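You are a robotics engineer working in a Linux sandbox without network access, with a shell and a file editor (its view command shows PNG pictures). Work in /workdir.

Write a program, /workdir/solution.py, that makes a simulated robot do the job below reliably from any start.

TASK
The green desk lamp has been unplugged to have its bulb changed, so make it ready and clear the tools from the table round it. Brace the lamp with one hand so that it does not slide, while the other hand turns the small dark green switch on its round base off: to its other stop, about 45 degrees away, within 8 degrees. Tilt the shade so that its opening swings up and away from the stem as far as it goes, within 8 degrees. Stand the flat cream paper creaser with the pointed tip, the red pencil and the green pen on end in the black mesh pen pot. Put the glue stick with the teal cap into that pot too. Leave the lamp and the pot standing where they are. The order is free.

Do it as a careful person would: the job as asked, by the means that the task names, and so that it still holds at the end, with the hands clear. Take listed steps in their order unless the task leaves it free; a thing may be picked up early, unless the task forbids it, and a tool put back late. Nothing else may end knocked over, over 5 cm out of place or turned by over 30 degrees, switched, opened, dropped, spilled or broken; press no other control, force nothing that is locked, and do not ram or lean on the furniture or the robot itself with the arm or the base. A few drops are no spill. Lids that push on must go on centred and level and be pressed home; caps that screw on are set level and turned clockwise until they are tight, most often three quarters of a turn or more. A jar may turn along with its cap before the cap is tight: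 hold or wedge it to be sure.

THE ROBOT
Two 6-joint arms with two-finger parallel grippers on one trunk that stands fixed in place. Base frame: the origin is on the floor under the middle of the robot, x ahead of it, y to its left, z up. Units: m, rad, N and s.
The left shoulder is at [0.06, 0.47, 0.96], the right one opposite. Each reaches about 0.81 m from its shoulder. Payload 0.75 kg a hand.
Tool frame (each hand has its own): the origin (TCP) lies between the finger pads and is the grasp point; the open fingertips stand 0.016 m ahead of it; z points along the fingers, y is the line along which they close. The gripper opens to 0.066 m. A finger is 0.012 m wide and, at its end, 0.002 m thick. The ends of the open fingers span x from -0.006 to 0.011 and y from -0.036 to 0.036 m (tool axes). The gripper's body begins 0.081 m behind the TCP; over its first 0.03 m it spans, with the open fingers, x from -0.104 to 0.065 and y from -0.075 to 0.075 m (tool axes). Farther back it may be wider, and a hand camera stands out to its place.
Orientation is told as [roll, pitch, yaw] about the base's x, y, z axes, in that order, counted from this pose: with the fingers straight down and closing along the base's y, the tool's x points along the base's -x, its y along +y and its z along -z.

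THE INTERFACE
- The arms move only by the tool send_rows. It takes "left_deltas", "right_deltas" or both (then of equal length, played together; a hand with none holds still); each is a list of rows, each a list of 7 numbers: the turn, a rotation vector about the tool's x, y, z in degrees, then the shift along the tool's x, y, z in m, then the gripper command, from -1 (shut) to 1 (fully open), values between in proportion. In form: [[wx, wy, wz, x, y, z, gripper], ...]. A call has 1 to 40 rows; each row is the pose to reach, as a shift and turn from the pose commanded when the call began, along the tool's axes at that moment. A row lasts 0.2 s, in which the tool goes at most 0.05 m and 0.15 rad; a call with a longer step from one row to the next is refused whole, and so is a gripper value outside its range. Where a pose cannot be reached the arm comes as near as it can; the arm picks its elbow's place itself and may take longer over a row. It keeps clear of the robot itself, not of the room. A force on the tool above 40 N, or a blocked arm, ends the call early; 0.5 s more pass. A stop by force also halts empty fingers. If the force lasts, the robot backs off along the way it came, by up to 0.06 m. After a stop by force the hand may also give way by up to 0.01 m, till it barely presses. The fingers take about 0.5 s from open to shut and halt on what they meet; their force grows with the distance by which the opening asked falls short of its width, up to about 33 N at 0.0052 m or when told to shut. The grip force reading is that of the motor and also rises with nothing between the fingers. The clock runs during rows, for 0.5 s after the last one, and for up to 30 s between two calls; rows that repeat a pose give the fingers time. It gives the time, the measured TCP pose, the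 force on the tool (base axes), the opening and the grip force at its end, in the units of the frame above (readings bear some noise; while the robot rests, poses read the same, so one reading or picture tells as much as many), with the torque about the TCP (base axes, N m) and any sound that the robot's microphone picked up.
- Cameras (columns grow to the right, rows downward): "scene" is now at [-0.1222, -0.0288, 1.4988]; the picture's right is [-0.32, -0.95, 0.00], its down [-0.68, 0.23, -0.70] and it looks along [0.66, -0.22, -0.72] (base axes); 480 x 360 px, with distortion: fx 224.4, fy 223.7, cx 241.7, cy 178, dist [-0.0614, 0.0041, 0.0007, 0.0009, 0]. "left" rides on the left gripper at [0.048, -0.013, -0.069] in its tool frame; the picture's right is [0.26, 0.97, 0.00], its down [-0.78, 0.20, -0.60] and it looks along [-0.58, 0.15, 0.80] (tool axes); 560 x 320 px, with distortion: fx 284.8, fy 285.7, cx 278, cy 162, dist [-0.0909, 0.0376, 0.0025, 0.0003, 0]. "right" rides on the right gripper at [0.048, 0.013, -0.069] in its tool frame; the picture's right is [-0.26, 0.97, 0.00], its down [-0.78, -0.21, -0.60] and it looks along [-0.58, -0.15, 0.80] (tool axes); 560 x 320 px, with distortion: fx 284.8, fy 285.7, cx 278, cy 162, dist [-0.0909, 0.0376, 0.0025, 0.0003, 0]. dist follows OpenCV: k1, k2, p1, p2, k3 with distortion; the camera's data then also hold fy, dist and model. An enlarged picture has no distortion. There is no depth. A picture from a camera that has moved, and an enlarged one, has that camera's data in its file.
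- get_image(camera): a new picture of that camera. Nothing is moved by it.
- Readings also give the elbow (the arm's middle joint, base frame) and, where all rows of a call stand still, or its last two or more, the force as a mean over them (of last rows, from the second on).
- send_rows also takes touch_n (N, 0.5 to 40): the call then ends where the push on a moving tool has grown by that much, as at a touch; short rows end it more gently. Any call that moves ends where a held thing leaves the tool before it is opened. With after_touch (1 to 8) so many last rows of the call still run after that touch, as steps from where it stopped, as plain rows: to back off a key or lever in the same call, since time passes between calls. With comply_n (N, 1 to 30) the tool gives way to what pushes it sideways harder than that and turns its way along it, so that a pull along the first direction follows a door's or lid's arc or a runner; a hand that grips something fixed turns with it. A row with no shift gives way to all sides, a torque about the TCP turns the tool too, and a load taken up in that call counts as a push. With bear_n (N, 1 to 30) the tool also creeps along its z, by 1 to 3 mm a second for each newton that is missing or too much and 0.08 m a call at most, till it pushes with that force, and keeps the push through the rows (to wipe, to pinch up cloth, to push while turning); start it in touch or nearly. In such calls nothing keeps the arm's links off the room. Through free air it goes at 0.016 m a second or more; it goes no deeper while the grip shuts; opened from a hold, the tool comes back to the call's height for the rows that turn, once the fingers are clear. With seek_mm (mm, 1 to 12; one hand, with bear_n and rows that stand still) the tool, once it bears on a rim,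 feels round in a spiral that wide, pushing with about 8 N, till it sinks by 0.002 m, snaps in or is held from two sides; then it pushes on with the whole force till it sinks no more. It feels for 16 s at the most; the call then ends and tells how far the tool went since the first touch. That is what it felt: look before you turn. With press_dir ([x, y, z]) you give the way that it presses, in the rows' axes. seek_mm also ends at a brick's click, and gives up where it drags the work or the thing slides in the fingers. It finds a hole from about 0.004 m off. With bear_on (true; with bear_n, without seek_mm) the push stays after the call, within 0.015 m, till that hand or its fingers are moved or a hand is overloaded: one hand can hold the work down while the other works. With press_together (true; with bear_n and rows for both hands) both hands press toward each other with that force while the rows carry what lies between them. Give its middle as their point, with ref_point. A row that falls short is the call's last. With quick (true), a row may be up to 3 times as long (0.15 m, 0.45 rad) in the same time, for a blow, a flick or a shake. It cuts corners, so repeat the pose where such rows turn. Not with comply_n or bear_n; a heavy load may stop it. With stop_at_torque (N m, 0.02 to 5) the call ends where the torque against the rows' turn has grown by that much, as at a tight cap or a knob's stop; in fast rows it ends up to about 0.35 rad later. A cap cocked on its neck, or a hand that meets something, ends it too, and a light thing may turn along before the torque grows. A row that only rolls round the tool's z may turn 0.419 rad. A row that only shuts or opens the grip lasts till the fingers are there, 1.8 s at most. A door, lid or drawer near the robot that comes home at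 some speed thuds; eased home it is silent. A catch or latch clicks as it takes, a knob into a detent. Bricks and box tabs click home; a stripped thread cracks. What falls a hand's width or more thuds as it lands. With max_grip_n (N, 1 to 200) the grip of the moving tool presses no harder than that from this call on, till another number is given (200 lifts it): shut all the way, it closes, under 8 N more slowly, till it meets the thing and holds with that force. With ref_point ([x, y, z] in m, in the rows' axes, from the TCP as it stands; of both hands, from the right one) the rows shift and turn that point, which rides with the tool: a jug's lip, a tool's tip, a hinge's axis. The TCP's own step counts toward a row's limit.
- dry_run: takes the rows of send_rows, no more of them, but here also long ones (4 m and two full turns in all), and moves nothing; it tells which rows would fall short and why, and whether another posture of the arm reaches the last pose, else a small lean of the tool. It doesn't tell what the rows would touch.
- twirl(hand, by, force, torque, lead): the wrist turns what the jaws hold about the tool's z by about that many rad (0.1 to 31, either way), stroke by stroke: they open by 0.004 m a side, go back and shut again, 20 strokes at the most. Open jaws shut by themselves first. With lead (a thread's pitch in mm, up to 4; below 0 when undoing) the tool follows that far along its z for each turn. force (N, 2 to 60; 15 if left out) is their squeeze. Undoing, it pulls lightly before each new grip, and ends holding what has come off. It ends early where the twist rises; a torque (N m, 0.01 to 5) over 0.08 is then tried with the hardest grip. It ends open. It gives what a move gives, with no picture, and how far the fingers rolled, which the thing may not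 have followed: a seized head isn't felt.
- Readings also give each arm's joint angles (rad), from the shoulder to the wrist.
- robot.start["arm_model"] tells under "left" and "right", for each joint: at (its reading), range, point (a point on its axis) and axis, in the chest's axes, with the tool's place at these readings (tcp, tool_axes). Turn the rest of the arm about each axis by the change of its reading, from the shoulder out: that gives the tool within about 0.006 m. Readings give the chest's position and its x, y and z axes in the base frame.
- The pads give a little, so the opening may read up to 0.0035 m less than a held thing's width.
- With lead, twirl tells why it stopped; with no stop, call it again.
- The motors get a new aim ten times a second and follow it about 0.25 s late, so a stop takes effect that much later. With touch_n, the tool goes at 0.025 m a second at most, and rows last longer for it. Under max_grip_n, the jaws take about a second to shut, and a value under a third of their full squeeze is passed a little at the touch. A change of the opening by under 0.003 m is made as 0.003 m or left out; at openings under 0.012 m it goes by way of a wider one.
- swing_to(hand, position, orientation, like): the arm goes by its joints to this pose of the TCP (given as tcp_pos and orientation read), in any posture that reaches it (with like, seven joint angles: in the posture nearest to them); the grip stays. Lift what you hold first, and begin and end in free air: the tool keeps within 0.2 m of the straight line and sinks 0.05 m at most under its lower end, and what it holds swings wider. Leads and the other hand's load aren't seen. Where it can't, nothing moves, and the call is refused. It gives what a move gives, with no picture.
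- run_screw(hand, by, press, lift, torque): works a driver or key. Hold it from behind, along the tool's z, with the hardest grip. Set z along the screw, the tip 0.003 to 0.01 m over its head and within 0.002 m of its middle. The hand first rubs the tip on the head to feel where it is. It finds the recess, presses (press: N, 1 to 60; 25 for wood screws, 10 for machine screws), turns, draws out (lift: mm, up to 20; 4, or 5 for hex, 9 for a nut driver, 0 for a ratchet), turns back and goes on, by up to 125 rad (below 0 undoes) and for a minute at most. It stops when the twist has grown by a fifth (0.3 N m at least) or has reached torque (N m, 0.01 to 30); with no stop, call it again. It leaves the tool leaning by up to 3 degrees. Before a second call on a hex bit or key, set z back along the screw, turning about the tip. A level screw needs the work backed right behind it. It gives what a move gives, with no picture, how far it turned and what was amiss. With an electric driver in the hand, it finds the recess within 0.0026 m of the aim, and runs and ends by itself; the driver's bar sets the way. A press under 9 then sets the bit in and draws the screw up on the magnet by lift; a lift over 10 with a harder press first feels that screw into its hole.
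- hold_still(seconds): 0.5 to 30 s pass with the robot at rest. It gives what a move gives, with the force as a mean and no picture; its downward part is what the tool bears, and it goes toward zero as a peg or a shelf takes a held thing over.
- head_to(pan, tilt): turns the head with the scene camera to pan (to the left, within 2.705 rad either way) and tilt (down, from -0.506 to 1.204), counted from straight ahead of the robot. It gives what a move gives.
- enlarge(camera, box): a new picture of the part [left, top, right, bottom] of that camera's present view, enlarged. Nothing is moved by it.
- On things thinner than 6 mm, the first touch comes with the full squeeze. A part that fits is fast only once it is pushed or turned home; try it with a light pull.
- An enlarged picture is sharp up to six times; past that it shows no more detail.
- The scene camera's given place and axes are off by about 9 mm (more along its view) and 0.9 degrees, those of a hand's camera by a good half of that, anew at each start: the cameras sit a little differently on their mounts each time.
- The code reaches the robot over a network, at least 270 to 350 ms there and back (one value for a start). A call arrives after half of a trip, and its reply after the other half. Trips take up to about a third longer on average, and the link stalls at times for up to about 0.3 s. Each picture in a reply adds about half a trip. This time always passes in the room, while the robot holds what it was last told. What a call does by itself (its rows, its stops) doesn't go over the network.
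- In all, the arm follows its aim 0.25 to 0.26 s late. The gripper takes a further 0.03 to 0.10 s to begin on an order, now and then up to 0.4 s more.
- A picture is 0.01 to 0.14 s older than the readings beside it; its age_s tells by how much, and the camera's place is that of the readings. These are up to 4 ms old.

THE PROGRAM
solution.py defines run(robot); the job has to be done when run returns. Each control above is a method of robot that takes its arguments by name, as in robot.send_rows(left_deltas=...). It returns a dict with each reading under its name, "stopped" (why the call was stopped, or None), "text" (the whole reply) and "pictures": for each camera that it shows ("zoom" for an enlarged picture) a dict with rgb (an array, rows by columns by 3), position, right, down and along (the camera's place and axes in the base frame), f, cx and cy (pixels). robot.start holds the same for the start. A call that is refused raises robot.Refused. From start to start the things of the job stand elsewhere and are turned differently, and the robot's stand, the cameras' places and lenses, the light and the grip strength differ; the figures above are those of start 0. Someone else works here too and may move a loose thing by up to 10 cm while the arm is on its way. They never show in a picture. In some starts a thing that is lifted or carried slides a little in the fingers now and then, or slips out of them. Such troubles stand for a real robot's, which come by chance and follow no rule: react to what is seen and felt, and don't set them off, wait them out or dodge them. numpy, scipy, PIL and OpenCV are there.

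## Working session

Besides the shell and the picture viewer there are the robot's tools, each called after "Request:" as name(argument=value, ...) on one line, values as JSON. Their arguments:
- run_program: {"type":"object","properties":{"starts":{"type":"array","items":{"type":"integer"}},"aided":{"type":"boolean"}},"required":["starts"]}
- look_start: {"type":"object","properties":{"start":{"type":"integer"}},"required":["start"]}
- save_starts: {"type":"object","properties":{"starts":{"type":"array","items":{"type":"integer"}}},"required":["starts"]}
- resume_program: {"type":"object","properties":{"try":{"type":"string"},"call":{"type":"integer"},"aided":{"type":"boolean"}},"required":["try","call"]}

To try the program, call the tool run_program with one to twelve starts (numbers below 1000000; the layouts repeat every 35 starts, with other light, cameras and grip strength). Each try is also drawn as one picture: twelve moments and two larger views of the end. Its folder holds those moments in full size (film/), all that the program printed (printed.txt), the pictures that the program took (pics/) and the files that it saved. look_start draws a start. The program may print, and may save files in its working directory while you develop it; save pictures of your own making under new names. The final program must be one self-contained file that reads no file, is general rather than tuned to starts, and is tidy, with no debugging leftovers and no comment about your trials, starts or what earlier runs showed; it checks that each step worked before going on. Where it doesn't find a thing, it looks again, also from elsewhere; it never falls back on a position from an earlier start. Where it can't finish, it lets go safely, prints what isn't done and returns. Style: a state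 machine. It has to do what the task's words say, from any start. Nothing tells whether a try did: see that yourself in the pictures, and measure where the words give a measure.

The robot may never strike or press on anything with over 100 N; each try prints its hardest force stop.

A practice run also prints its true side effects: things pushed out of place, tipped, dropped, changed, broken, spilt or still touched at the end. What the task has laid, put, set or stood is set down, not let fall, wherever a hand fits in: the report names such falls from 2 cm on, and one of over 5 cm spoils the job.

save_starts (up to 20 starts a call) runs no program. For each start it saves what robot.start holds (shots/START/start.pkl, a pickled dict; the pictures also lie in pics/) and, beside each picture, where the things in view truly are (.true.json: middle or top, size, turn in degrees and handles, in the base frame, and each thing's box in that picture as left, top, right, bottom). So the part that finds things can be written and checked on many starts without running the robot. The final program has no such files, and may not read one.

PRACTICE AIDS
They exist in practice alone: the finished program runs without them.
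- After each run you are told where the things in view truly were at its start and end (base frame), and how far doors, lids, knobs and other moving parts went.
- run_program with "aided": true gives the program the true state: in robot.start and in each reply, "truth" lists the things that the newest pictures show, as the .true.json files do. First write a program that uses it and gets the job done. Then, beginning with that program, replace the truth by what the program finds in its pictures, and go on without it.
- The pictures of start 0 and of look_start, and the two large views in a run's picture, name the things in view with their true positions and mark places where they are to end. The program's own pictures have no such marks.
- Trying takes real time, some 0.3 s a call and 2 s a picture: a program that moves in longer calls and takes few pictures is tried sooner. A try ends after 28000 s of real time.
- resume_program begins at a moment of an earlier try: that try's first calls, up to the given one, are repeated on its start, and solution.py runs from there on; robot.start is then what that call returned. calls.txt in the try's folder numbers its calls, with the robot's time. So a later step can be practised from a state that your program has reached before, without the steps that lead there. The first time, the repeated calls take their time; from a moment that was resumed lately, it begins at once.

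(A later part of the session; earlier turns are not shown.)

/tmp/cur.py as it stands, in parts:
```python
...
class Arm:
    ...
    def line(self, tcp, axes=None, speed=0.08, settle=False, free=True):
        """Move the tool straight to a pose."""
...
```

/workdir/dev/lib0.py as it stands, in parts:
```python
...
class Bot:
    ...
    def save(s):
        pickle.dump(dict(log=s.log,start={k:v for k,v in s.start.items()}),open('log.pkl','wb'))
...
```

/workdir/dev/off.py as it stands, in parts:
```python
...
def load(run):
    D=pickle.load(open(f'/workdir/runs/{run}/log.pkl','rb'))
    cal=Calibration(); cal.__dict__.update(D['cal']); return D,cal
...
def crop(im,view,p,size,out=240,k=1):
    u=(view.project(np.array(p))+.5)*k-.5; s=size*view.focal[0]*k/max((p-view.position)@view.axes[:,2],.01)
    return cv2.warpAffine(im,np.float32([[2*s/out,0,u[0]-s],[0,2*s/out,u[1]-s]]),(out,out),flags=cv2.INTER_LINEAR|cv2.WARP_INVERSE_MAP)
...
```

Request:
run_program(starts=[409,410,411,412,413,414,415,416,417,418,419,442])

```text
start 409: the program ran to its end; ended at 820 s after 282 calls; force stops 0; side effects: none; picture: runs/048_start409/film.png
truly, at the start (base frame, m): green desk lamp middle [0.573, -0.056, 0.943], turned 162.0 degrees; lamp shade middle [0.566, -0.01, 1.063], turned to 1.7 degrees (shut -35.0, open 20.0); bone folder middle [0.447, -0.293, 0.752], turned -140.0 degrees; pen pot middle [0.366, 0.233, 0.799], turned 170.0 degrees; pencil middle [0.354, 0.133, 0.754], turned -173.0 degrees; pen middle [0.36, 0.029, 0.755], turned -81.0 degrees; glue stick middle [0.384, -0.107, 0.798], turned -15.0 degrees
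truly, at the end (base frame, m): green desk lamp middle [0.566, -0.053, 0.942], turned 159.0 degrees; lamp switch middle [0.644, -0.059, 0.783], turned to -0.0 degrees (shut 0.0, open 45.0); lamp shade middle [0.573, 0.021, 1.096], turned to -34.7 degrees (shut -35.0, open 20.0); bone folder middle [0.345, 0.228, 0.836], turned 147.0 degrees; pen pot middle [0.366, 0.233, 0.799], turned 170.0 degrees; pencil middle [0.372, 0.216, 0.827], turned -102.0 degrees; pen middle [0.36, 0.231, 0.813], turned -18.0 degrees; glue stick middle [0.357, 0.251, 0.803], turned 84.0 degrees
truly, parts that move: lamp shade turns from -35 (shut) to 20 (open) degrees: 1.7 at the start, -35 to 2.6 on the way, -34.7 at the end; lamp switch turns from 0 (shut) to 45 (open) degrees: 45 at the start, 0 to 45 on the way, -0 at the end; glue gun trigger slides from 0 (shut) to 12 (open) mm: -0 at the start, -0 to -0 on the way, -0 at the end; glue gun switch slides from 0 (shut) to 7 (open) mm: 0 at the start, 0 to 0 on the way, 0 at the end
The job is done.

start 410: the program ran to its end; ended at 735 s after 266 calls; force stops 0; side effects: none; picture: runs/048_start410/film.png
truly, at the start (base frame, m): green desk lamp middle [0.53, -0.063, 0.939], turned -90.0 degrees; lamp shade middle [0.492, -0.083, 1.063], turned to 0.0 degrees (shut -35.0, open 20.0); bone folder middle [0.49, -0.293, 0.752], turned -103.0 degrees; pen pot middle [0.442, 0.28, 0.799], turned -65.0 degrees; pencil middle [0.318, 0.27, 0.754], turned -57.0 degrees; pen middle [0.343, 0.1, 0.755], turned 46.0 degrees; glue stick middle [0.34, -0.107, 0.798], turned 171.0 degrees
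truly, at the end (base frame, m): green desk lamp middle [0.53, -0.065, 0.939], turned -91.0 degrees; lamp shade middle [0.463, -0.083, 1.095], turned to -34.4 degrees (shut -35.0, open 20.0); bone folder middle [0.442, 0.275, 0.834], turned 9.0 degrees; pen pot middle [0.442, 0.28, 0.799], turned -65.0 degrees; pencil middle [0.423, 0.284, 0.827], turned 29.0 degrees; pen middle [0.445, 0.275, 0.812], turned 120.0 degrees; glue stick middle [0.462, 0.279, 0.803], turned 155.0 degrees
truly, parts that move: lamp shade turns from -35 (shut) to 20 (open) degrees: 0 at the start, -35 to 0.7 on the way, -34.4 at the end; lamp switch turns from 0 (shut) to 45 (open) degrees: 45 at the start, 0 to 45 on the way, -0 at the end; glue gun switch slides from 0 (shut) to 7 (open) mm: 0 at the start, 0 to 0 on the way, 0 at the end; glue gun trigger slides from 0 (shut) to 12 (open) mm: -0 at the start, -0 to -0 on the way, -0 at the end
The job is done.

start 411: the program ran to its end; ended at 775 s after 270 calls; force stops 0; side effects: none; picture: runs/048_start411/film.png
truly, at the start (base frame, m): green desk lamp middle [0.567, -0.13, 0.939], turned 16.0 degrees; lamp switch middle [0.506, -0.166, 0.79], turned to 45.0 degrees (shut 0.0, open 45.0); lamp shade middle [0.597, -0.161, 1.063], turned to 0.1 degrees (shut -35.0, open 20.0); bone folder middle [0.506, -0.337, 0.752], turned 18.0 degrees; pen pot middle [0.531, 0.043, 0.799], turned -18.0 degrees; pencil middle [0.388, 0.251, 0.754], turned 98.0 degrees; pen middle [0.373, -0.06, 0.755], turned -35.0 degrees; glue stick middle [0.375, -0.175, 0.798], turned 180.0 degrees
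truly, at the end (base frame, m): green desk lamp middle [0.567, -0.13, 0.939], turned 20.0 degrees; lamp switch middle [0.505, -0.179, 0.782], turned to -0.0 degrees (shut 0.0, open 45.0); lamp shade middle [0.607, -0.186, 1.095], turned to -34.7 degrees (shut -35.0, open 20.0); bone folder middle [0.537, 0.061, 0.826], turned -149.0 degrees; pen pot middle [0.531, 0.043, 0.799], turned -18.0 degrees; pencil middle [0.509, 0.022, 0.838], turned -147.0 degrees; pen middle [0.547, 0.048, 0.814], turned 126.0 degrees; glue stick middle [0.54, 0.025, 0.802], turned -102.0 degrees
truly, parts that move: lamp switch turns from 0 (shut) to 45 (open) degrees: 45 at the start, 0 to 45 on the way, -0 at the end; lamp shade turns from -35 (shut) to 20 (open) degrees: 0.1 at the start, -35 to 0.7 on the way, -34.7 at the end; glue gun switch slides from 0 (shut) to 7 (open) mm: 0 at the start, 0 to 0 on the way, 0 at the end; glue gun trigger slides from 0 (shut) to 12 (open) mm: -0 at the start, -0 to -0 on the way, -0 at the end
The job is done.

start 412: the program ran to its end; ended at 739 s after 267 calls; force stops 0; side effects: none; picture: runs/048_start412/film.png
truly, at the start (base frame, m): green desk lamp middle [0.534, -0.059, 0.939], turned -96.0 degrees; lamp shade middle [0.494, -0.075, 1.063], turned to 0.0 degrees (shut -35.0, open 20.0); bone folder middle [0.497, -0.311, 0.752], turned -107.0 degrees; pen pot middle [0.382, 0.305, 0.799], turned -95.0 degrees; pencil middle [0.449, 0.122, 0.754], turned 158.0 degrees; pen middle [0.314, -0.01, 0.755], turned -102.0 degrees; glue stick middle [0.404, -0.042, 0.798], turned -130.0 degrees
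truly, at the end (base frame, m): green desk lamp middle [0.533, -0.061, 0.939], turned -98.0 degrees; lamp switch middle [0.518, 0.016, 0.782], turned to -0.0 degrees (shut 0.0, open 45.0); lamp shade middle [0.465, -0.072, 1.094], turned to -33.8 degrees (shut -35.0, open 20.0); bone folder middle [0.37, 0.296, 0.829], turned -12.0 degrees; pen pot middle [0.382, 0.305, 0.799], turned -95.0 degrees; pencil middle [0.394, 0.288, 0.827], turned 81.0 degrees; pen middle [0.378, 0.304, 0.813], turned -4.0 degrees; glue stick middle [0.374, 0.321, 0.803], turned -34.0 degrees
truly, parts that move: lamp shade turns from -35 (shut) to 20 (open) degrees: 0 at the start, -35 to 0.6 on the way, -33.8 at the end; lamp switch turns from 0 (shut) to 45 (open) degrees: 45 at the start, 0 to 45 on the way, -0 at the end; glue gun trigger slides from 0 (shut) to 12 (open) mm: -0 at the start, -0 to -0 on the way, -0 at the end
The job is done.

start 413: the program ran to its end; ended at 787 s after 287 calls; force stops 0; side effects: none; picture: runs/048_start413/film.png
truly, at the start (base frame, m): green desk lamp middle [0.53, -0.03, 0.939], turned -90.0 degrees; lamp switch middle [0.512, 0.039, 0.79], turned to 45.0 degrees (shut 0.0, open 45.0); lamp shade middle [0.492, -0.05, 1.063], turned to 0.1 degrees (shut -35.0, open 20.0); bone folder middle [0.449, -0.231, 0.752], turned 19.0 degrees; pen pot middle [0.454, 0.19, 0.799], turned -143.0 degrees; pencil middle [0.292, 0.314, 0.754], turned 89.0 degrees; pen middle [0.361, -0.003, 0.755], turned -41.0 degrees; glue stick middle [0.416, -0.128, 0.798], turned -160.0 degrees
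truly, at the end (base frame, m): green desk lamp middle [0.527, -0.03, 0.939], turned -92.0 degrees; lamp switch middle [0.504, 0.045, 0.782], turned to -0.0 degrees (shut 0.0, open 45.0); lamp shade middle [0.461, -0.047, 1.093], turned to -33.1 degrees (shut -35.0, open 20.0); bone folder middle [0.448, 0.207, 0.83], turned 65.0 degrees; pen pot middle [0.454, 0.19, 0.799], turned -143.0 degrees; pencil middle [0.436, 0.191, 0.826], turned -36.0 degrees; pen middle [0.462, 0.188, 0.812], turned 121.0 degrees; glue stick middle [0.475, 0.199, 0.803], turned -34.0 degrees
truly, parts that move: lamp switch turns from 0 (shut) to 45 (open) degrees: 45 at the start, 0 to 45 on the way, -0 at the end; lamp shade turns from -35 (shut) to 20 (open) degrees: 0.1 at the start, -33.3 to 0.6 on the way, -33.1 at the end
Setback in reach: the paper creaser is not where it was.
The job is done.

start 414: the program ran to its end; ended at 911 s after 313 calls; force stops 0; side effects: none; picture: runs/048_start414/film.png
truly, at the start (base frame, m): green desk lamp middle [0.53, -0.03, 0.939], turned -90.0 degrees; lamp shade middle [0.492, -0.05, 1.063], turned to 0.1 degrees (shut -35.0, open 20.0); bone folder middle [0.399, -0.245, 0.752], turned 165.0 degrees; pen pot middle [0.469, 0.26, 0.799], turned -57.0 degrees; pencil middle [0.344, 0.263, 0.754], turned -60.0 degrees; pen middle [0.34, -0.141, 0.755], turned 9.0 degrees; glue stick middle [0.449, -0.159, 0.798], turned 152.0 degrees
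truly, at the end (base frame, m): green desk lamp middle [0.53, -0.032, 0.939], turned -91.0 degrees; lamp switch middle [0.505, 0.044, 0.782], turned to -0.0 degrees (shut 0.0, open 45.0); lamp shade middle [0.464, -0.05, 1.093], turned to -32.8 degrees (shut -35.0, open 20.0); bone folder middle [0.461, 0.241, 0.839], turned -14.0 degrees; pen pot middle [0.469, 0.26, 0.799], turned -57.0 degrees; pencil middle [0.454, 0.266, 0.825], turned -36.0 degrees; pen middle [0.477, 0.26, 0.812], turned 131.0 degrees; glue stick middle [0.488, 0.272, 0.802], turned -26.0 degrees
truly, parts that move: lamp shade turns from -35 (shut) to 20 (open) degrees: 0.1 at the start, -34.4 to 0.6 on the way, -32.8 at the end; lamp switch turns from 0 (shut) to 45 (open) degrees: 45 at the start, 0 to 45 on the way, -0 at the end
The job is done.

start 415: the program ran to its end; ended at 734 s after 266 calls; force stops 0; side effects: none; picture: runs/048_start415/film.png
truly, at the start (base frame, m): green desk lamp middle [0.468, -0.084, 0.939], turned 149.0 degrees; lamp switch middle [0.536, -0.104, 0.79], turned to 45.0 degrees (shut 0.0, open 45.0); lamp shade middle [0.47, -0.041, 1.063], turned to 0.1 degrees (shut -35.0, open 20.0); bone folder middle [0.3, -0.319, 0.752], turned -107.0 degrees; pen pot middle [0.38, 0.184, 0.799], turned -121.0 degrees; pencil middle [0.318, 0.311, 0.754], turned -179.0 degrees; pen middle [0.267, 0.111, 0.755], turned 81.0 degrees; glue stick middle [0.307, 0.002, 0.798], turned 50.0 degrees
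truly, at the end (base frame, m): green desk lamp middle [0.466, -0.082, 0.939], turned 149.0 degrees; lamp switch middle [0.543, -0.098, 0.782], turned to -0.0 degrees (shut 0.0, open 45.0); lamp shade middle [0.483, -0.015, 1.095], turned to -34.7 degrees (shut -35.0, open 20.0); bone folder middle [0.38, 0.165, 0.839], turned 180.0 degrees; pen pot middle [0.38, 0.184, 0.799], turned -121.0 degrees; pencil middle [0.396, 0.166, 0.83], turned -98.0 degrees; pen middle [0.374, 0.181, 0.813], turned -9.0 degrees; glue stick middle [0.38, 0.2, 0.802], turned -18.0 degrees
truly, parts that move: lamp switch turns from 0 (shut) to 45 (open) degrees: 45 at the start, 0 to 45 on the way, -0 at the end; lamp shade turns from -35 (shut) to 20 (open) degrees: 0.1 at the start, -35 to 0.6 on the way, -34.7 at the end; glue gun switch slides from 0 (shut) to 7 (open) mm: 0 at the start, 0 to 0 on the way, 0 at the end; glue gun trigger slides from 0 (shut) to 12 (open) mm: -0 at the start, -0 to -0 on the way, -0 at the end
Setback in aim: the left arm was stopped: stopped in row 5 (left hand): the held thing left the tool; the commanded pose is now the measured one.
The job is done.

start 416: the program ran to its end; ended at 922 s after 307 calls; force stops 0; side effects: none; picture: runs/048_start416/film.png
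truly, at the start (base frame, m): green desk lamp middle [0.425, -0.015, 0.939], turned 179.0 degrees; lamp shade middle [0.406, 0.023, 1.063], turned to 0.1 degrees (shut -35.0, open 20.0); bone folder middle [0.293, -0.256, 0.752], turned 65.0 degrees; pen pot middle [0.463, 0.152, 0.799], turned 88.0 degrees; pencil middle [0.36, 0.238, 0.754], turned 62.0 degrees; pen middle [0.303, 0.115, 0.755], turned -160.0 degrees; glue stick middle [0.394, -0.216, 0.798], turned -139.0 degrees
truly, at the end (base frame, m): green desk lamp middle [0.425, -0.014, 0.939], turned 178.0 degrees; lamp switch middle [0.501, 0.009, 0.782], turned to -0.0 degrees (shut 0.0, open 45.0); lamp shade middle [0.409, 0.053, 1.095], turned to -34.3 degrees (shut -35.0, open 20.0); bone folder middle [0.447, 0.15, 0.829], turned -132.0 degrees; pen pot middle [0.463, 0.152, 0.799], turned 88.0 degrees; pencil middle [0.474, 0.17, 0.828], turned 98.0 degrees; pen middle [0.447, 0.142, 0.819], turned -112.0 degrees; glue stick middle [0.464, 0.135, 0.803], turned 99.0 degrees
truly, parts that move: lamp shade turns from -35 (shut) to 20 (open) degrees: 0.1 at the start, -35 to 0.7 on the way, -34.3 at the end; lamp switch turns from 0 (shut) to 45 (open) degrees: 45 at the start, 0 to 45 on the way, -0 at the end
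Setback in take: the fingers missed the paper creaser.
The job is done.

start 417: the program ran to its end; ended at 742 s after 264 calls; force stops 0; side effects: none; picture: runs/048_start417/film.png
truly, at the start (base frame, m): green desk lamp middle [0.48, -0.03, 0.939], turned -90.0 degrees; lamp shade middle [0.442, -0.05, 1.063], turned to 0.1 degrees (shut -35.0, open 20.0); bone folder middle [0.466, -0.234, 0.752], turned 102.0 degrees; pen pot middle [0.387, 0.228, 0.799], turned 81.0 degrees; pencil middle [0.396, 0.128, 0.754], turned 180.0 degrees; pen middle [0.309, -0.026, 0.755], turned -179.0 degrees; glue stick middle [0.259, -0.141, 0.798], turned -79.0 degrees
truly, at the end (base frame, m): green desk lamp middle [0.48, -0.03, 0.939], turned -90.0 degrees; lamp switch middle [0.454, 0.045, 0.782], turned to -0.0 degrees (shut 0.0, open 45.0); lamp shade middle [0.413, -0.049, 1.095], turned to -34.8 degrees (shut -35.0, open 20.0); bone folder middle [0.373, 0.219, 0.83], turned -24.0 degrees; pen pot middle [0.387, 0.228, 0.799], turned 81.0 degrees; pencil middle [0.393, 0.211, 0.826], turned 76.0 degrees; pen middle [0.378, 0.223, 0.813], turned 159.0 degrees; glue stick middle [0.379, 0.242, 0.803], turned 42.0 degrees
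truly, parts that move: lamp shade turns from -35 (shut) to 20 (open) degrees: 0.1 at the start, -35 to 0.7 on the way, -34.8 at the end; lamp switch turns from 0 (shut) to 45 (open) degrees: 45 at the start, 0 to 45 on the way, -0 at the end; glue gun trigger slides from 0 (shut) to 12 (open) mm: -0 at the start, -0 to -0 on the way, -0 at the end
Setback in reach: the paper creaser is not where it was.
The job is done.

start 418: the program ran to its end; ended at 718 s after 253 calls; force stops 0; side effects: none; picture: runs/048_start418/film.png
truly, at the start (base frame, m): green desk lamp middle [0.51, -0.012, 0.941], turned 112.0 degrees; lamp switch middle [0.549, -0.071, 0.791], turned to 45.0 degrees (shut 0.0, open 45.0); lamp shade middle [0.539, 0.021, 1.063], turned to 1.0 degrees (shut -35.0, open 20.0); bone folder middle [0.44, -0.277, 0.752], turned -86.0 degrees; pen pot middle [0.472, 0.212, 0.799], turned -164.0 degrees; pencil middle [0.379, 0.371, 0.754], turned -15.0 degrees; pen middle [0.31, 0.074, 0.755], turned -93.0 degrees; glue stick middle [0.329, -0.03, 0.798], turned -19.0 degrees
truly, at the end (base frame, m): green desk lamp middle [0.506, -0.013, 0.941], turned 112.0 degrees; lamp switch middle [0.555, -0.074, 0.783], turned to -0.0 degrees (shut 0.0, open 45.0); lamp shade middle [0.564, 0.031, 1.096], turned to -34.7 degrees (shut -35.0, open 20.0); bone folder middle [0.474, 0.198, 0.829], turned 147.0 degrees; pen pot middle [0.472, 0.212, 0.799], turned -164.0 degrees; pencil middle [0.45, 0.216, 0.828], turned 38.0 degrees; pen middle [0.478, 0.21, 0.812], turned 133.0 degrees; glue stick middle [0.491, 0.225, 0.802], turned 72.0 degrees
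truly, parts that move: lamp switch turns from 0 (shut) to 45 (open) degrees: 45 at the start, 0 to 45 on the way, -0 at the end; lamp shade turns from -35 (shut) to 20 (open) degrees: 1 at the start, -35 to 1.7 on the way, -34.7 at the end; glue gun trigger slides from 0 (shut) to 12 (open) mm: -0 at the start, -0 to -0 on the way, -0 at the end; glue gun switch slides from 0 (shut) to 7 (open) mm: 0 at the start, 0 to 0 on the way, 0 at the end
Setback in reach: the pencil is not where it was.
The job is done.

start 419: the program ran to its end; ended at 910 s after 329 calls; force stops 0; side effects: none; picture: runs/048_start419/film.png
truly, at the start (base frame, m): green desk lamp middle [0.58, -0.03, 0.939], turned -90.0 degrees; lamp switch middle [0.562, 0.039, 0.79], turned to 45.0 degrees (shut 0.0, open 45.0); lamp shade middle [0.542, -0.05, 1.063], turned to 0.1 degrees (shut -35.0, open 20.0); bone folder middle [0.516, -0.316, 0.752], turned -160.0 degrees; pen pot middle [0.484, 0.215, 0.799], turned 113.0 degrees; pencil middle [0.396, 0.22, 0.754], turned -91.0 degrees; pen middle [0.386, -0.035, 0.755], turned 43.0 degrees; glue stick middle [0.401, -0.147, 0.798], turned 135.0 degrees
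truly, at the end (base frame, m): green desk lamp middle [0.579, -0.031, 0.939], turned -91.0 degrees; lamp switch middle [0.555, 0.044, 0.782], turned to -0.0 degrees (shut 0.0, open 45.0); lamp shade middle [0.512, -0.049, 1.095], turned to -34.5 degrees (shut -35.0, open 20.0); bone folder middle [0.464, 0.219, 0.827], turned 14.0 degrees; pen pot middle [0.475, 0.215, 0.799], turned 119.0 degrees; pencil middle [0.456, 0.224, 0.828], turned -165.0 degrees; pen middle [0.472, 0.205, 0.812], turned 127.0 degrees; glue stick middle [0.495, 0.208, 0.802], turned -29.0 degrees
truly, parts that move: lamp switch turns from 0 (shut) to 45 (open) degrees: 45 at the start, 0 to 45 on the way, -0 at the end; lamp shade turns from -35 (shut) to 20 (open) degrees: 0.1 at the start, -35 to 0.7 on the way, -34.5 at the end
Setback in take: the right arm was stopped: stopped in row 7 (right hand): the held thing left the tool; the commanded pose is now the measured one.
The job is done.

start 442: the program ran to its end; ended at 719 s after 263 calls; force stops 0; side effects: none; picture: runs/048_start442/film.png
truly, at the start (base frame, m): green desk lamp middle [0.489, -0.015, 0.941], turned 106.0 degrees; lamp shade middle [0.521, 0.015, 1.063], turned to 1.4 degrees (shut -35.0, open 20.0); bone folder middle [0.325, -0.214, 0.752], turned 84.0 degrees; pen pot middle [0.448, 0.251, 0.799], turned 46.0 degrees; pencil middle [0.354, 0.358, 0.754], turned 93.0 degrees; pen middle [0.271, 0.171, 0.755], turned -89.0 degrees; glue stick middle [0.287, -0.074, 0.798], turned 110.0 degrees
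truly, at the end (base frame, m): green desk lamp middle [0.49, -0.014, 0.941], turned 108.0 degrees; lamp switch middle [0.534, -0.078, 0.783], turned to -0.0 degrees (shut 0.0, open 45.0); lamp shade middle [0.551, 0.027, 1.096], turned to -34.7 degrees (shut -35.0, open 20.0); bone folder middle [0.442, 0.235, 0.839], turned 33.0 degrees; pen pot middle [0.448, 0.251, 0.799], turned 46.0 degrees; pencil middle [0.427, 0.235, 0.831], turned -88.0 degrees; pen middle [0.455, 0.249, 0.814], turned -51.0 degrees; glue stick middle [0.468, 0.261, 0.802], turned -139.0 degrees
truly, parts that move: lamp shade turns from -35 (shut) to 20 (open) degrees: 1.4 at the start, -35 to 2 on the way, -34.7 at the end; lamp switch turns from 0 (shut) to 45 (open) degrees: 45 at the start, 0 to 45 on the way, -0 at the end; glue gun trigger slides from 0 (shut) to 12 (open) mm: -0 at the start, -0 to -0 on the way, -0 at the end; glue gun switch slides from 0 (shut) to 7 (open) mm: 0 at the start, 0 to 0 on the way, 0 at the end
The job is done.
```

```bash
cd /workdir; cat > dev/potends.py <<'EOF'
import sys,glob,json,numpy as np
from PIL import Image, ImageDraw
# usage: run start:x,y ...
run=sys.argv[1]; items=[a.split(':') for a in sys.argv[2:]]
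o=Image.new('RGB',(6*230,((len(items)+5)//6)*300))
for k,(s,xy) in enumerate(items):
    p=np.r_[[float(v) for v in xy.split(',')],0.83]
    for f in sorted(glob.glob(f'runs/{run}_start{s}/pics/*_zoom.json'))[::-1]:
        c=json.load(open(f)); d=p-np.array(c['position']); z=d@c['along']
        u,v=c['cx']+c['f']*(d@c['right'])/z,c['cy']+c['f']*(d@c['down'])/z; r=c['f']*.075/z
        if r<u<480-r and 1.1*r<v<358-r:
            im=Image.open(f[:-4]+'png').convert('RGB').crop((u-r,v-1.3*r,u+r,v+1.3*r)).resize((230,300),Image.LANCZOS).point(lambda x:255*(x/255)**.7)
            ImageDraw.Draw(im).text((3,3),f'{s} {f[-13:-10]}',fill='yellow'); o.paste(im,((k%6)*230,(k//6)*300)); break
o.save('/tmp/pots.png')
EOF
python3 dev/potends.py 048 409:.366,.233 410:.442,.28 411:.531,.043 412:.382,.305 413:.454,.19 414:.469,.26 415:.38,.184 416:.463,.152 417:.387,.228 418:.472,.212 419:.475,.215 442:.448,.251
```

```text
(no output)
```

View /tmp/pots.png

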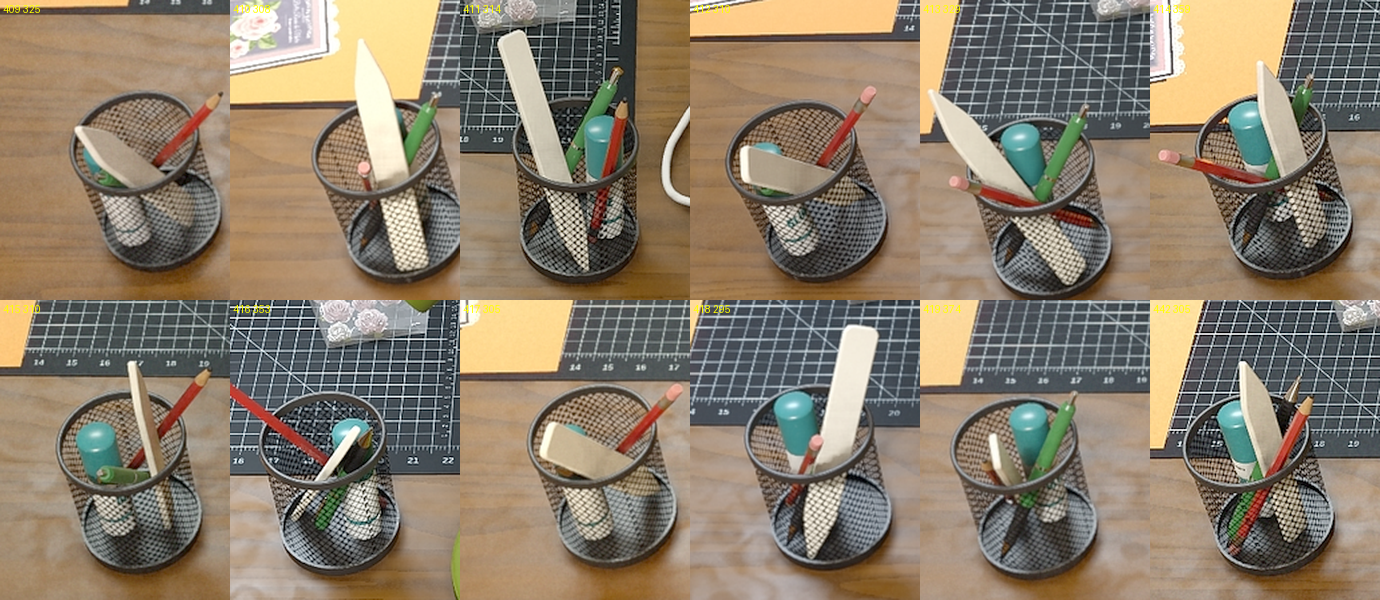

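```bash
cd /workdir; cat > /tmp/seq.py <<'EOF'
import sys,glob,json,numpy as np
from PIL import Image, ImageDraw
p=np.array([.484,.215,.82]); ims=[]
for f in sorted(glob.glob('runs/048_start419/pics/*_zoom.json')):
    c=json.load(open(f)); 
    def pr(p):
        d=p-np.array(c['position']); z=d@c['along']; return c['cx']+c['f']*(d@c['right'])/z,c['cy']+c['f']*(d@c['down'])/z,c['f']*.075/z
    u,v,r=pr(p)
    if r<u<480-r and 1.1*r<v<358-r:
        im=Image.open(f[:-4]+'png').convert('RGB').crop((u-r,v-1.2*r,u+r,v+1.2*r)).resize((170,204),Image.LANCZOS).point(lambda x:255*(x/255)**.7)
        d=ImageDraw.Draw(im); d.text((3,3),f[-13:-10],fill='yellow'); d.line((0,170,170,170),fill='magenta'); ims.append(im)
print(len(ims)); ims=ims[-32:]
o=Image.new('RGB',(8*170,((len(ims)+7)//8)*204))
for k,im in enumerate(ims): o.paste(im,((k%8)*170,(k//8)*204))
o.save('/tmp/seq.png')
EOF
python3 /tmp/seq.py
```

```text
30
```

View /tmp/seq.png

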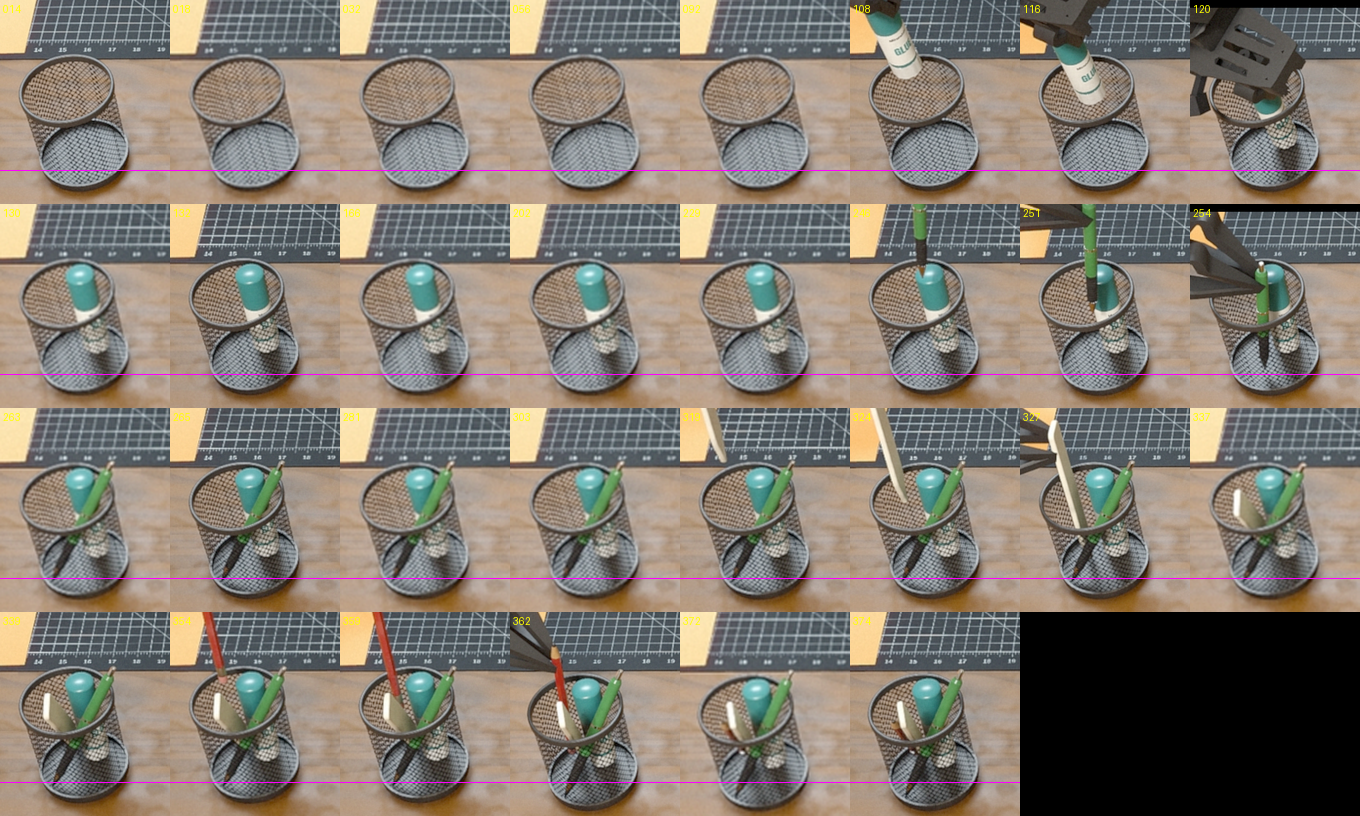

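Request:
run_program(starts=[420,421,422,423,424,425,426,427,428,429,430,431])

```text
start 420: the program ran to its end; ended at 741 s after 250 calls; force stops 0; side effects: none; picture: runs/049_start420/film.png
truly, at the start (base frame, m): green desk lamp middle [0.53, -0.03, 0.939], turned -90.0 degrees; lamp switch middle [0.512, 0.039, 0.79], turned to 45.0 degrees (shut 0.0, open 45.0); lamp shade middle [0.492, -0.05, 1.063], turned to 0.1 degrees (shut -35.0, open 20.0); bone folder middle [0.522, -0.172, 0.752], turned 163.0 degrees; pen pot middle [0.44, 0.14, 0.799], turned 108.0 degrees; pencil middle [0.321, 0.111, 0.754], turned 112.0 degrees; pen middle [0.353, -0.069, 0.755], turned 175.0 degrees; glue stick middle [0.411, -0.014, 0.798], turned 170.0 degrees
truly, at the end (base frame, m): green desk lamp middle [0.529, -0.032, 0.939], turned -91.0 degrees; lamp switch middle [0.505, 0.043, 0.782], turned to -0.0 degrees (shut 0.0, open 45.0); lamp shade middle [0.462, -0.05, 1.094], turned to -33.4 degrees (shut -35.0, open 20.0); bone folder middle [0.418, 0.149, 0.838], turned -10.0 degrees; pen pot middle [0.44, 0.14, 0.799], turned 108.0 degrees; pencil middle [0.463, 0.128, 0.831], turned -79.0 degrees; pen middle [0.434, 0.137, 0.814], turned -113.0 degrees; glue stick middle [0.448, 0.119, 0.802], turned -114.0 degrees
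truly, parts that move: lamp switch turns from 0 (shut) to 45 (open) degrees: 45 at the start, -0 to 45 on the way, -0 at the end; lamp shade turns from -35 (shut) to 20 (open) degrees: 0.1 at the start, -34.1 to 0.6 on the way, -33.4 at the end
The job is done.

start 421: the program ran to its end; ended at 766 s after 260 calls; force stops 0; side effects: none; picture: runs/049_start421/film.png
truly, at the start (base frame, m): green desk lamp middle [0.469, -0.044, 0.939], turned -171.0 degrees; lamp switch middle [0.535, -0.015, 0.79], turned to 45.0 degrees (shut 0.0, open 45.0); lamp shade middle [0.443, -0.01, 1.063], turned to 0.0 degrees (shut -35.0, open 20.0); bone folder middle [0.458, -0.267, 0.752], turned -76.0 degrees; pen pot middle [0.372, 0.276, 0.799], turned 96.0 degrees; pencil middle [0.329, 0.158, 0.754], turned 17.0 degrees; pen middle [0.358, 0.092, 0.755], turned -172.0 degrees; glue stick middle [0.332, -0.014, 0.798], turned 167.0 degrees
truly, at the end (base frame, m): green desk lamp middle [0.468, -0.044, 0.939], turned -171.0 degrees; lamp switch middle [0.538, -0.007, 0.782], turned to -0.0 degrees (shut 0.0, open 45.0); lamp shade middle [0.438, 0.018, 1.095], turned to -34.7 degrees (shut -35.0, open 20.0); bone folder middle [0.383, 0.259, 0.827], turned 168.0 degrees; pen pot middle [0.372, 0.276, 0.799], turned 96.0 degrees; pencil middle [0.382, 0.268, 0.83], turned 94.0 degrees; pen middle [0.365, 0.276, 0.813], turned 178.0 degrees; glue stick middle [0.364, 0.295, 0.803], turned -105.0 degrees
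truly, parts that move: lamp switch turns from 0 (shut) to 45 (open) degrees: 45 at the start, 0 to 45 on the way, -0 at the end; lamp shade turns from -35 (shut) to 20 (open) degrees: 0 at the start, -35 to 0.7 on the way, -34.7 at the end; glue gun trigger slides from 0 (shut) to 12 (open) mm: -0 at the start, -0 to -0 on the way, -0 at the end
The job is done.

start 422: the program ran to its end; ended at 898 s after 319 calls; force stops 1, the hardest at 40 N; side effects: none; picture: runs/049_start422/film.png
truly, at the start (base frame, m): green desk lamp middle [0.58, -0.03, 0.939], turned -90.0 degrees; lamp shade middle [0.542, -0.05, 1.063], turned to 0.1 degrees (shut -35.0, open 20.0); bone folder middle [0.519, -0.294, 0.752], turned -157.0 degrees; pen pot middle [0.508, 0.257, 0.799], turned 99.0 degrees; pencil middle [0.405, 0.169, 0.754], turned 120.0 degrees; pen middle [0.349, -0.038, 0.755], turned -72.0 degrees; glue stick middle [0.468, -0.079, 0.798], turned 4.0 degrees
truly, at the end (base frame, m): green desk lamp middle [0.581, -0.03, 0.939], turned -91.0 degrees; lamp switch middle [0.557, 0.046, 0.782], turned to -0.0 degrees (shut 0.0, open 45.0); lamp shade middle [0.515, -0.048, 1.095], turned to -34.3 degrees (shut -35.0, open 20.0); bone folder middle [0.496, 0.251, 0.827], turned -7.0 degrees; pen pot middle [0.508, 0.257, 0.799], turned 99.0 degrees; pencil middle [0.517, 0.243, 0.826], turned -73.0 degrees; pen middle [0.492, 0.246, 0.815], turned 104.0 degrees; glue stick middle [0.525, 0.271, 0.802], turned 104.0 degrees
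truly, parts that move: lamp shade turns from -35 (shut) to 20 (open) degrees: 0.1 at the start, -35 to 0.8 on the way, -34.3 at the end; lamp switch turns from 0 (shut) to 45 (open) degrees: 45 at the start, 0 to 45 on the way, -0 at the end; glue gun trigger slides from 0 (shut) to 12 (open) mm: -0 at the start, -0 to -0 on the way, -0 at the end
Setback in reach: the pen is not where it was.
Setback in take: the left arm was stopped: stopped in row 11 (left hand): the force on the tool passed its limit at 40 N (the readings are from after the stop); the commanded pose is now the measured one.
The job is done.

start 423: the program ran to its end; ended at 748 s after 266 calls; force stops 0; side effects: none; picture: runs/049_start423/film.png
truly, at the start (base frame, m): green desk lamp middle [0.506, -0.047, 0.939], turned -2.0 degrees; lamp switch middle [0.436, -0.062, 0.79], turned to 45.0 degrees (shut 0.0, open 45.0); lamp shade middle [0.524, -0.085, 1.063], turned to 0.0 degrees (shut -35.0, open 20.0); bone folder middle [0.485, -0.286, 0.752], turned -107.0 degrees; pen pot middle [0.496, 0.248, 0.799], turned 10.0 degrees; pencil middle [0.299, 0.256, 0.754], turned 87.0 degrees; pen middle [0.383, 0.096, 0.755], turned -28.0 degrees; glue stick middle [0.337, -0.059, 0.798], turned -98.0 degrees
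truly, at the end (base frame, m): green desk lamp middle [0.508, -0.046, 0.939], turned 2.0 degrees; lamp switch middle [0.434, -0.074, 0.782], turned to -0.0 degrees (shut 0.0, open 45.0); lamp shade middle [0.53, -0.112, 1.095], turned to -34.7 degrees (shut -35.0, open 20.0); bone folder middle [0.488, 0.256, 0.827], turned -80.0 degrees; pen pot middle [0.496, 0.248, 0.799], turned 10.0 degrees; pencil middle [0.474, 0.268, 0.835], turned 88.0 degrees; pen middle [0.501, 0.245, 0.813], turned 125.0 degrees; glue stick middle [0.516, 0.257, 0.802], turned 2.0 degrees
truly, parts that move: lamp switch turns from 0 (shut) to 45 (open) degrees: 45 at the start, 0 to 45 on the way, -0 at the end; lamp shade turns from -35 (shut) to 20 (open) degrees: 0 at the start, -35 to 0.8 on the way, -34.7 at the end; glue gun switch slides from 0 (shut) to 7 (open) mm: 0 at the start, 0 to 0 on the way, 0 at the end; glue gun trigger slides from 0 (shut) to 12 (open) mm: -0 at the start, -0 to -0 on the way, -0 at the end
The job is done.

start 424: the program ran to its end; ended at 854 s after 293 calls; force stops 0; side effects: none; picture: runs/049_start424/film.png
truly, at the start (base frame, m): green desk lamp middle [0.547, -0.035, 0.941], turned 135.0 degrees; lamp shade middle [0.559, 0.005, 1.062], turned to 2.5 degrees (shut -35.0, open 20.0); bone folder middle [0.536, -0.206, 0.752], turned 169.0 degrees; pen pot middle [0.446, 0.203, 0.799], turned -104.0 degrees; pencil middle [0.379, 0.286, 0.754], turned -89.0 degrees; pen middle [0.299, -0.056, 0.755], turned -103.0 degrees; glue stick middle [0.382, -0.158, 0.798], turned -94.0 degrees
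truly, at the end (base frame, m): green desk lamp middle [0.542, -0.031, 0.941], turned 139.0 degrees; lamp switch middle [0.614, -0.063, 0.783], turned to -0.0 degrees (shut 0.0, open 45.0); lamp shade middle [0.573, 0.035, 1.094], turned to -33.1 degrees (shut -35.0, open 20.0); bone folder middle [0.444, 0.221, 0.83], turned -144.0 degrees; pen pot middle [0.446, 0.203, 0.799], turned -104.0 degrees; pencil middle [0.435, 0.174, 0.839], turned 71.0 degrees; pen middle [0.45, 0.198, 0.812], turned 125.0 degrees; glue stick middle [0.461, 0.211, 0.803], turned -128.0 degrees
truly, parts that move: lamp shade turns from -35 (shut) to 20 (open) degrees: 2.5 at the start, -33.4 to 3.1 on the way, -33.1 at the end; lamp switch turns from 0 (shut) to 45 (open) degrees: 45 at the start, 0 to 45 on the way, -0 at the end; glue gun trigger slides from 0 (shut) to 12 (open) mm: -0 at the start, -0 to -0 on the way, -0 at the end; glue gun switch slides from 0 (shut) to 7 (open) mm: 0 at the start, 0 to 0 on the way, 0 at the end
The job is done.

start 425: the program ran to its end; ended at 829 s after 283 calls; force stops 0; side effects: none; picture: runs/049_start425/film.png
truly, at the start (base frame, m): green desk lamp middle [0.59, -0.047, 0.939], turned -5.0 degrees; lamp switch middle [0.52, -0.058, 0.79], turned to 45.0 degrees (shut 0.0, open 45.0); lamp shade middle [0.606, -0.086, 1.063], turned to 0.0 degrees (shut -35.0, open 20.0); bone folder middle [0.462, -0.276, 0.752], turned 91.0 degrees; pen pot middle [0.517, 0.349, 0.799], turned 12.0 degrees; pencil middle [0.381, 0.317, 0.754], turned -68.0 degrees; pen middle [0.362, 0.074, 0.755], turned 110.0 degrees; glue stick middle [0.461, -0.102, 0.798], turned 0.0 degrees
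truly, at the end (base frame, m): green desk lamp middle [0.588, -0.049, 0.939], turned -1.0 degrees; lamp switch middle [0.513, -0.074, 0.782], turned to -0.0 degrees (shut 0.0, open 45.0); lamp shade middle [0.606, -0.116, 1.095], turned to -34.7 degrees (shut -35.0, open 20.0); bone folder middle [0.504, 0.345, 0.826], turned 32.0 degrees; pen pot middle [0.517, 0.349, 0.799], turned 12.0 degrees; pencil middle [0.518, 0.352, 0.835], turned 94.0 degrees; pen middle [0.506, 0.343, 0.814], turned -90.0 degrees; glue stick middle [0.529, 0.333, 0.803], turned 30.0 degrees
truly, parts that move: lamp switch turns from 0 (shut) to 45 (open) degrees: 45 at the start, 0 to 45 on the way, -0 at the end; lamp shade turns from -35 (shut) to 20 (open) degrees: 0 at the start, -35 to 0.7 on the way, -34.7 at the end; glue gun trigger slides from 0 (shut) to 12 (open) mm: -0 at the start, -0 to -0 on the way, -0 at the end
The job is done.

start 426: the program ran to its end; ended at 841 s after 291 calls; force stops 0; side effects: none; picture: runs/049_start426/film.png
truly, at the start (base frame, m): green desk lamp middle [0.544, -0.055, 0.939], turned 163.0 degrees; lamp shade middle [0.536, -0.013, 1.063], turned to 0.1 degrees (shut -35.0, open 20.0); bone folder middle [0.452, -0.321, 0.752], turned 95.0 degrees; pen pot middle [0.49, 0.275, 0.799], turned 45.0 degrees; pencil middle [0.323, 0.246, 0.754], turned 90.0 degrees; pen middle [0.341, 0.051, 0.755], turned 27.0 degrees; glue stick middle [0.306, -0.21, 0.798], turned 50.0 degrees
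truly, at the end (base frame, m): green desk lamp middle [0.543, -0.056, 0.939], turned 163.0 degrees; lamp switch middle [0.622, -0.052, 0.782], turned to -0.0 degrees (shut 0.0, open 45.0); lamp shade middle [0.544, 0.014, 1.095], turned to -34.7 degrees (shut -35.0, open 20.0); bone folder middle [0.483, 0.29, 0.83], turned 73.0 degrees; pen pot middle [0.49, 0.275, 0.799], turned 45.0 degrees; pencil middle [0.475, 0.264, 0.827], turned -176.0 degrees; pen middle [0.496, 0.274, 0.812], turned 147.0 degrees; glue stick middle [0.508, 0.285, 0.803], turned 18.0 degrees
truly, parts that move: lamp shade turns from -35 (shut) to 20 (open) degrees: 0.1 at the start, -35 to 1 on the way, -34.7 at the end; lamp switch turns from 0 (shut) to 45 (open) degrees: 45 at the start, 0 to 45 on the way, -0 at the end; glue gun trigger slides from 0 (shut) to 12 (open) mm: -0 at the start, -0 to -0 on the way, -0 at the end; glue gun switch slides from 0 (shut) to 7 (open) mm: 0 at the start, 0 to 0 on the way, 0 at the end
The job is done.

start 427: the program ran to its end; ended at 857 s after 285 calls; force stops 0; side effects: none; picture: runs/049_start427/film.png
truly, at the start (base frame, m): green desk lamp middle [0.58, 0.02, 0.939], turned -90.0 degrees; lamp switch middle [0.562, 0.089, 0.79], turned to 45.0 degrees (shut 0.0, open 45.0); lamp shade middle [0.542, 0.0, 1.063], turned to 0.1 degrees (shut -35.0, open 20.0); bone folder middle [0.557, -0.263, 0.752], turned 83.0 degrees; pen pot middle [0.557, 0.177, 0.799], turned -169.0 degrees; pencil middle [0.429, 0.303, 0.754], turned 144.0 degrees; pen middle [0.403, 0.076, 0.755], turned 109.0 degrees; glue stick middle [0.465, -0.064, 0.798], turned -109.0 degrees
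truly, at the end (base frame, m): green desk lamp middle [0.58, 0.019, 0.939], turned -82.0 degrees; lamp switch middle [0.544, 0.089, 0.782], turned to -0.0 degrees (shut 0.0, open 45.0); lamp shade middle [0.516, -0.009, 1.095], turned to -34.6 degrees (shut -35.0, open 20.0); bone folder middle [0.553, 0.187, 0.838], turned 178.0 degrees; pen pot middle [0.557, 0.177, 0.799], turned -169.0 degrees; pencil middle [0.582, 0.184, 0.831], turned -40.0 degrees; pen middle [0.545, 0.171, 0.814], turned -90.0 degrees; glue stick middle [0.577, 0.167, 0.802], turned -29.0 degrees
truly, parts that move: lamp switch turns from 0 (shut) to 45 (open) degrees: 45 at the start, -0 to 45 on the way, -0 at the end; lamp shade turns from -35 (shut) to 20 (open) degrees: 0.1 at the start, -35 to 0.7 on the way, -34.6 at the end
The job is done.

start 428: the program ran to its end; ended at 746 s after 263 calls; force stops 0; side effects: none; picture: runs/049_start428/film.png
truly, at the start (base frame, m): green desk lamp middle [0.531, 0.005, 0.939], turned -176.0 degrees; lamp shade middle [0.508, 0.041, 1.063], turned to 0.1 degrees (shut -35.0, open 20.0); bone folder middle [0.447, -0.242, 0.752], turned -151.0 degrees; pen pot middle [0.456, 0.353, 0.799], turned 145.0 degrees; pencil middle [0.34, 0.15, 0.754], turned -124.0 degrees; pen middle [0.329, -0.025, 0.755], turned -94.0 degrees; glue stick middle [0.409, -0.06, 0.798], turned -109.0 degrees
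truly, at the end (base frame, m): green desk lamp middle [0.528, 0.007, 0.939], turned -177.0 degrees; lamp switch middle [0.601, 0.037, 0.782], turned to -0.0 degrees (shut 0.0, open 45.0); lamp shade middle [0.505, 0.072, 1.095], turned to -34.7 degrees (shut -35.0, open 20.0); bone folder middle [0.456, 0.367, 0.829], turned -138.0 degrees; pen pot middle [0.456, 0.353, 0.799], turned 145.0 degrees; pencil middle [0.464, 0.328, 0.832], turned 149.0 degrees; pen middle [0.461, 0.35, 0.812], turned 135.0 degrees; glue stick middle [0.476, 0.357, 0.803], turned -127.0 degrees
truly, parts that move: lamp shade turns from -35 (shut) to 20 (open) degrees: 0.1 at the start, -35 to 0.8 on the way, -34.7 at the end; lamp switch turns from 0 (shut) to 45 (open) degrees: 45 at the start, 0 to 45 on the way, -0 at the end; glue gun switch slides from 0 (shut) to 7 (open) mm: 0 at the start, 0 to 0 on the way, 0 at the end
The job is done.

start 429: the program ran to its end; ended at 878 s after 297 calls; force stops 0; side effects: none; picture: runs/049_start429/film.png
truly, at the start (base frame, m): green desk lamp middle [0.53, -0.03, 0.939], turned -90.0 degrees; lamp shade middle [0.492, -0.05, 1.063], turned to 0.1 degrees (shut -35.0, open 20.0); bone folder middle [0.463, -0.255, 0.752], turned -133.0 degrees; pen pot middle [0.478, 0.254, 0.799], turned 21.0 degrees; pencil middle [0.335, 0.082, 0.754], turned -117.0 degrees; pen middle [0.327, -0.051, 0.755], turned 32.0 degrees; glue stick middle [0.438, -0.155, 0.798], turned 20.0 degrees
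truly, at the end (base frame, m): green desk lamp middle [0.531, -0.031, 0.939], turned -91.0 degrees; lamp switch middle [0.506, 0.044, 0.782], turned to -0.0 degrees (shut 0.0, open 45.0); lamp shade middle [0.464, -0.049, 1.095], turned to -34.4 degrees (shut -35.0, open 20.0); bone folder middle [0.479, 0.271, 0.83], turned -148.0 degrees; pen pot middle [0.478, 0.254, 0.799], turned 21.0 degrees; pencil middle [0.458, 0.261, 0.828], turned 120.0 degrees; pen middle [0.483, 0.241, 0.818], turned -48.0 degrees; glue stick middle [0.497, 0.265, 0.803], turned 157.0 degrees
truly, parts that move: lamp shade turns from -35 (shut) to 20 (open) degrees: 0.1 at the start, -35 to 0.7 on the way, -34.4 at the end; lamp switch turns from 0 (shut) to 45 (open) degrees: 45 at the start, 0 to 45 on the way, -0 at the end; glue gun trigger slides from 0 (shut) to 12 (open) mm: -0 at the start, -0 to -0 on the way, -0 at the end
Setback in put_down: the right arm was stopped: stopped in row 7 (right hand): the held thing left the tool; the commanded pose is now the measured one.
The job is done.

start 430: the program ran to its end; ended at 869 s after 296 calls; force stops 0; side effects: none; picture: runs/049_start430/film.png
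truly, at the start (base frame, m): green desk lamp middle [0.519, -0.068, 0.939], turned -147.0 degrees; lamp switch middle [0.567, -0.015, 0.79], turned to 45.0 degrees (shut 0.0, open 45.0); lamp shade middle [0.482, -0.047, 1.063], turned to 0.1 degrees (shut -35.0, open 20.0); bone folder middle [0.485, -0.297, 0.752], turned 115.0 degrees; pen pot middle [0.433, 0.238, 0.799], turned -80.0 degrees; pencil middle [0.378, 0.149, 0.754], turned -170.0 degrees; pen middle [0.351, 0.006, 0.755], turned 103.0 degrees; glue stick middle [0.399, -0.253, 0.798], turned -18.0 degrees
truly, at the end (base frame, m): green desk lamp middle [0.517, -0.069, 0.939], turned -147.0 degrees; lamp shade middle [0.465, -0.023, 1.095], turned to -34.5 degrees (shut -35.0, open 20.0); bone folder middle [0.419, 0.239, 0.828], turned 33.0 degrees; pen pot middle [0.433, 0.238, 0.799], turned -80.0 degrees; pencil middle [0.461, 0.227, 0.837], turned -29.0 degrees; pen middle [0.438, 0.234, 0.812], turned -45.0 degrees; glue stick middle [0.433, 0.215, 0.803], turned -136.0 degrees
truly, parts that move: lamp switch turns from 0 (shut) to 45 (open) degrees: 45 at the start, 0 to 45 on the way, -0 at the end; lamp shade turns from -35 (shut) to 20 (open) degrees: 0.1 at the start, -35 to 0.8 on the way, -34.5 at the end; glue gun switch slides from 0 (shut) to 7 (open) mm: 0 at the start, 0 to 0 on the way, 0 at the end; glue gun trigger slides from 0 (shut) to 12 (open) mm: -0 at the start, -0 to -0 on the way, -0 at the end
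Setback in reach: the paper creaser is not where it was.
The job is done.

start 431: the program ran to its end; ended at 735 s after 259 calls; force stops 0; side effects: none; picture: runs/049_start431/film.png
truly, at the start (base frame, m): green desk lamp middle [0.463, -0.016, 0.939], turned 175.0 degrees; lamp shade middle [0.447, 0.023, 1.063], turned to 0.1 degrees (shut -35.0, open 20.0); bone folder middle [0.373, -0.237, 0.752], turned 31.0 degrees; pen pot middle [0.412, 0.349, 0.799], turned -161.0 degrees; pencil middle [0.341, 0.234, 0.754], turned 179.0 degrees; pen middle [0.264, 0.135, 0.755], turned 112.0 degrees; glue stick middle [0.25, -0.076, 0.798], turned 72.0 degrees
truly, at the end (base frame, m): green desk lamp middle [0.463, -0.013, 0.939], turned 174.0 degrees; lamp switch middle [0.54, 0.004, 0.782], turned to -0.0 degrees (shut 0.0, open 45.0); lamp shade middle [0.451, 0.055, 1.095], turned to -34.7 degrees (shut -35.0, open 20.0); bone folder middle [0.402, 0.343, 0.832], turned -45.0 degrees; pen pot middle [0.412, 0.349, 0.799], turned -161.0 degrees; pencil middle [0.425, 0.325, 0.831], turned -118.0 degrees; pen middle [0.408, 0.35, 0.813], turned -11.0 degrees; glue stick middle [0.414, 0.367, 0.802], turned -130.0 degrees
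truly, parts that move: lamp shade turns from -35 (shut) to 20 (open) degrees: 0.1 at the start, -35 to 0.7 on the way, -34.7 at the end; lamp switch turns from 0 (shut) to 45 (open) degrees: 45 at the start, 0 to 45 on the way, -0 at the end; glue gun trigger slides from 0 (shut) to 12 (open) mm: -0 at the start, -0 to -0 on the way, -0 at the end
The job is done.
```

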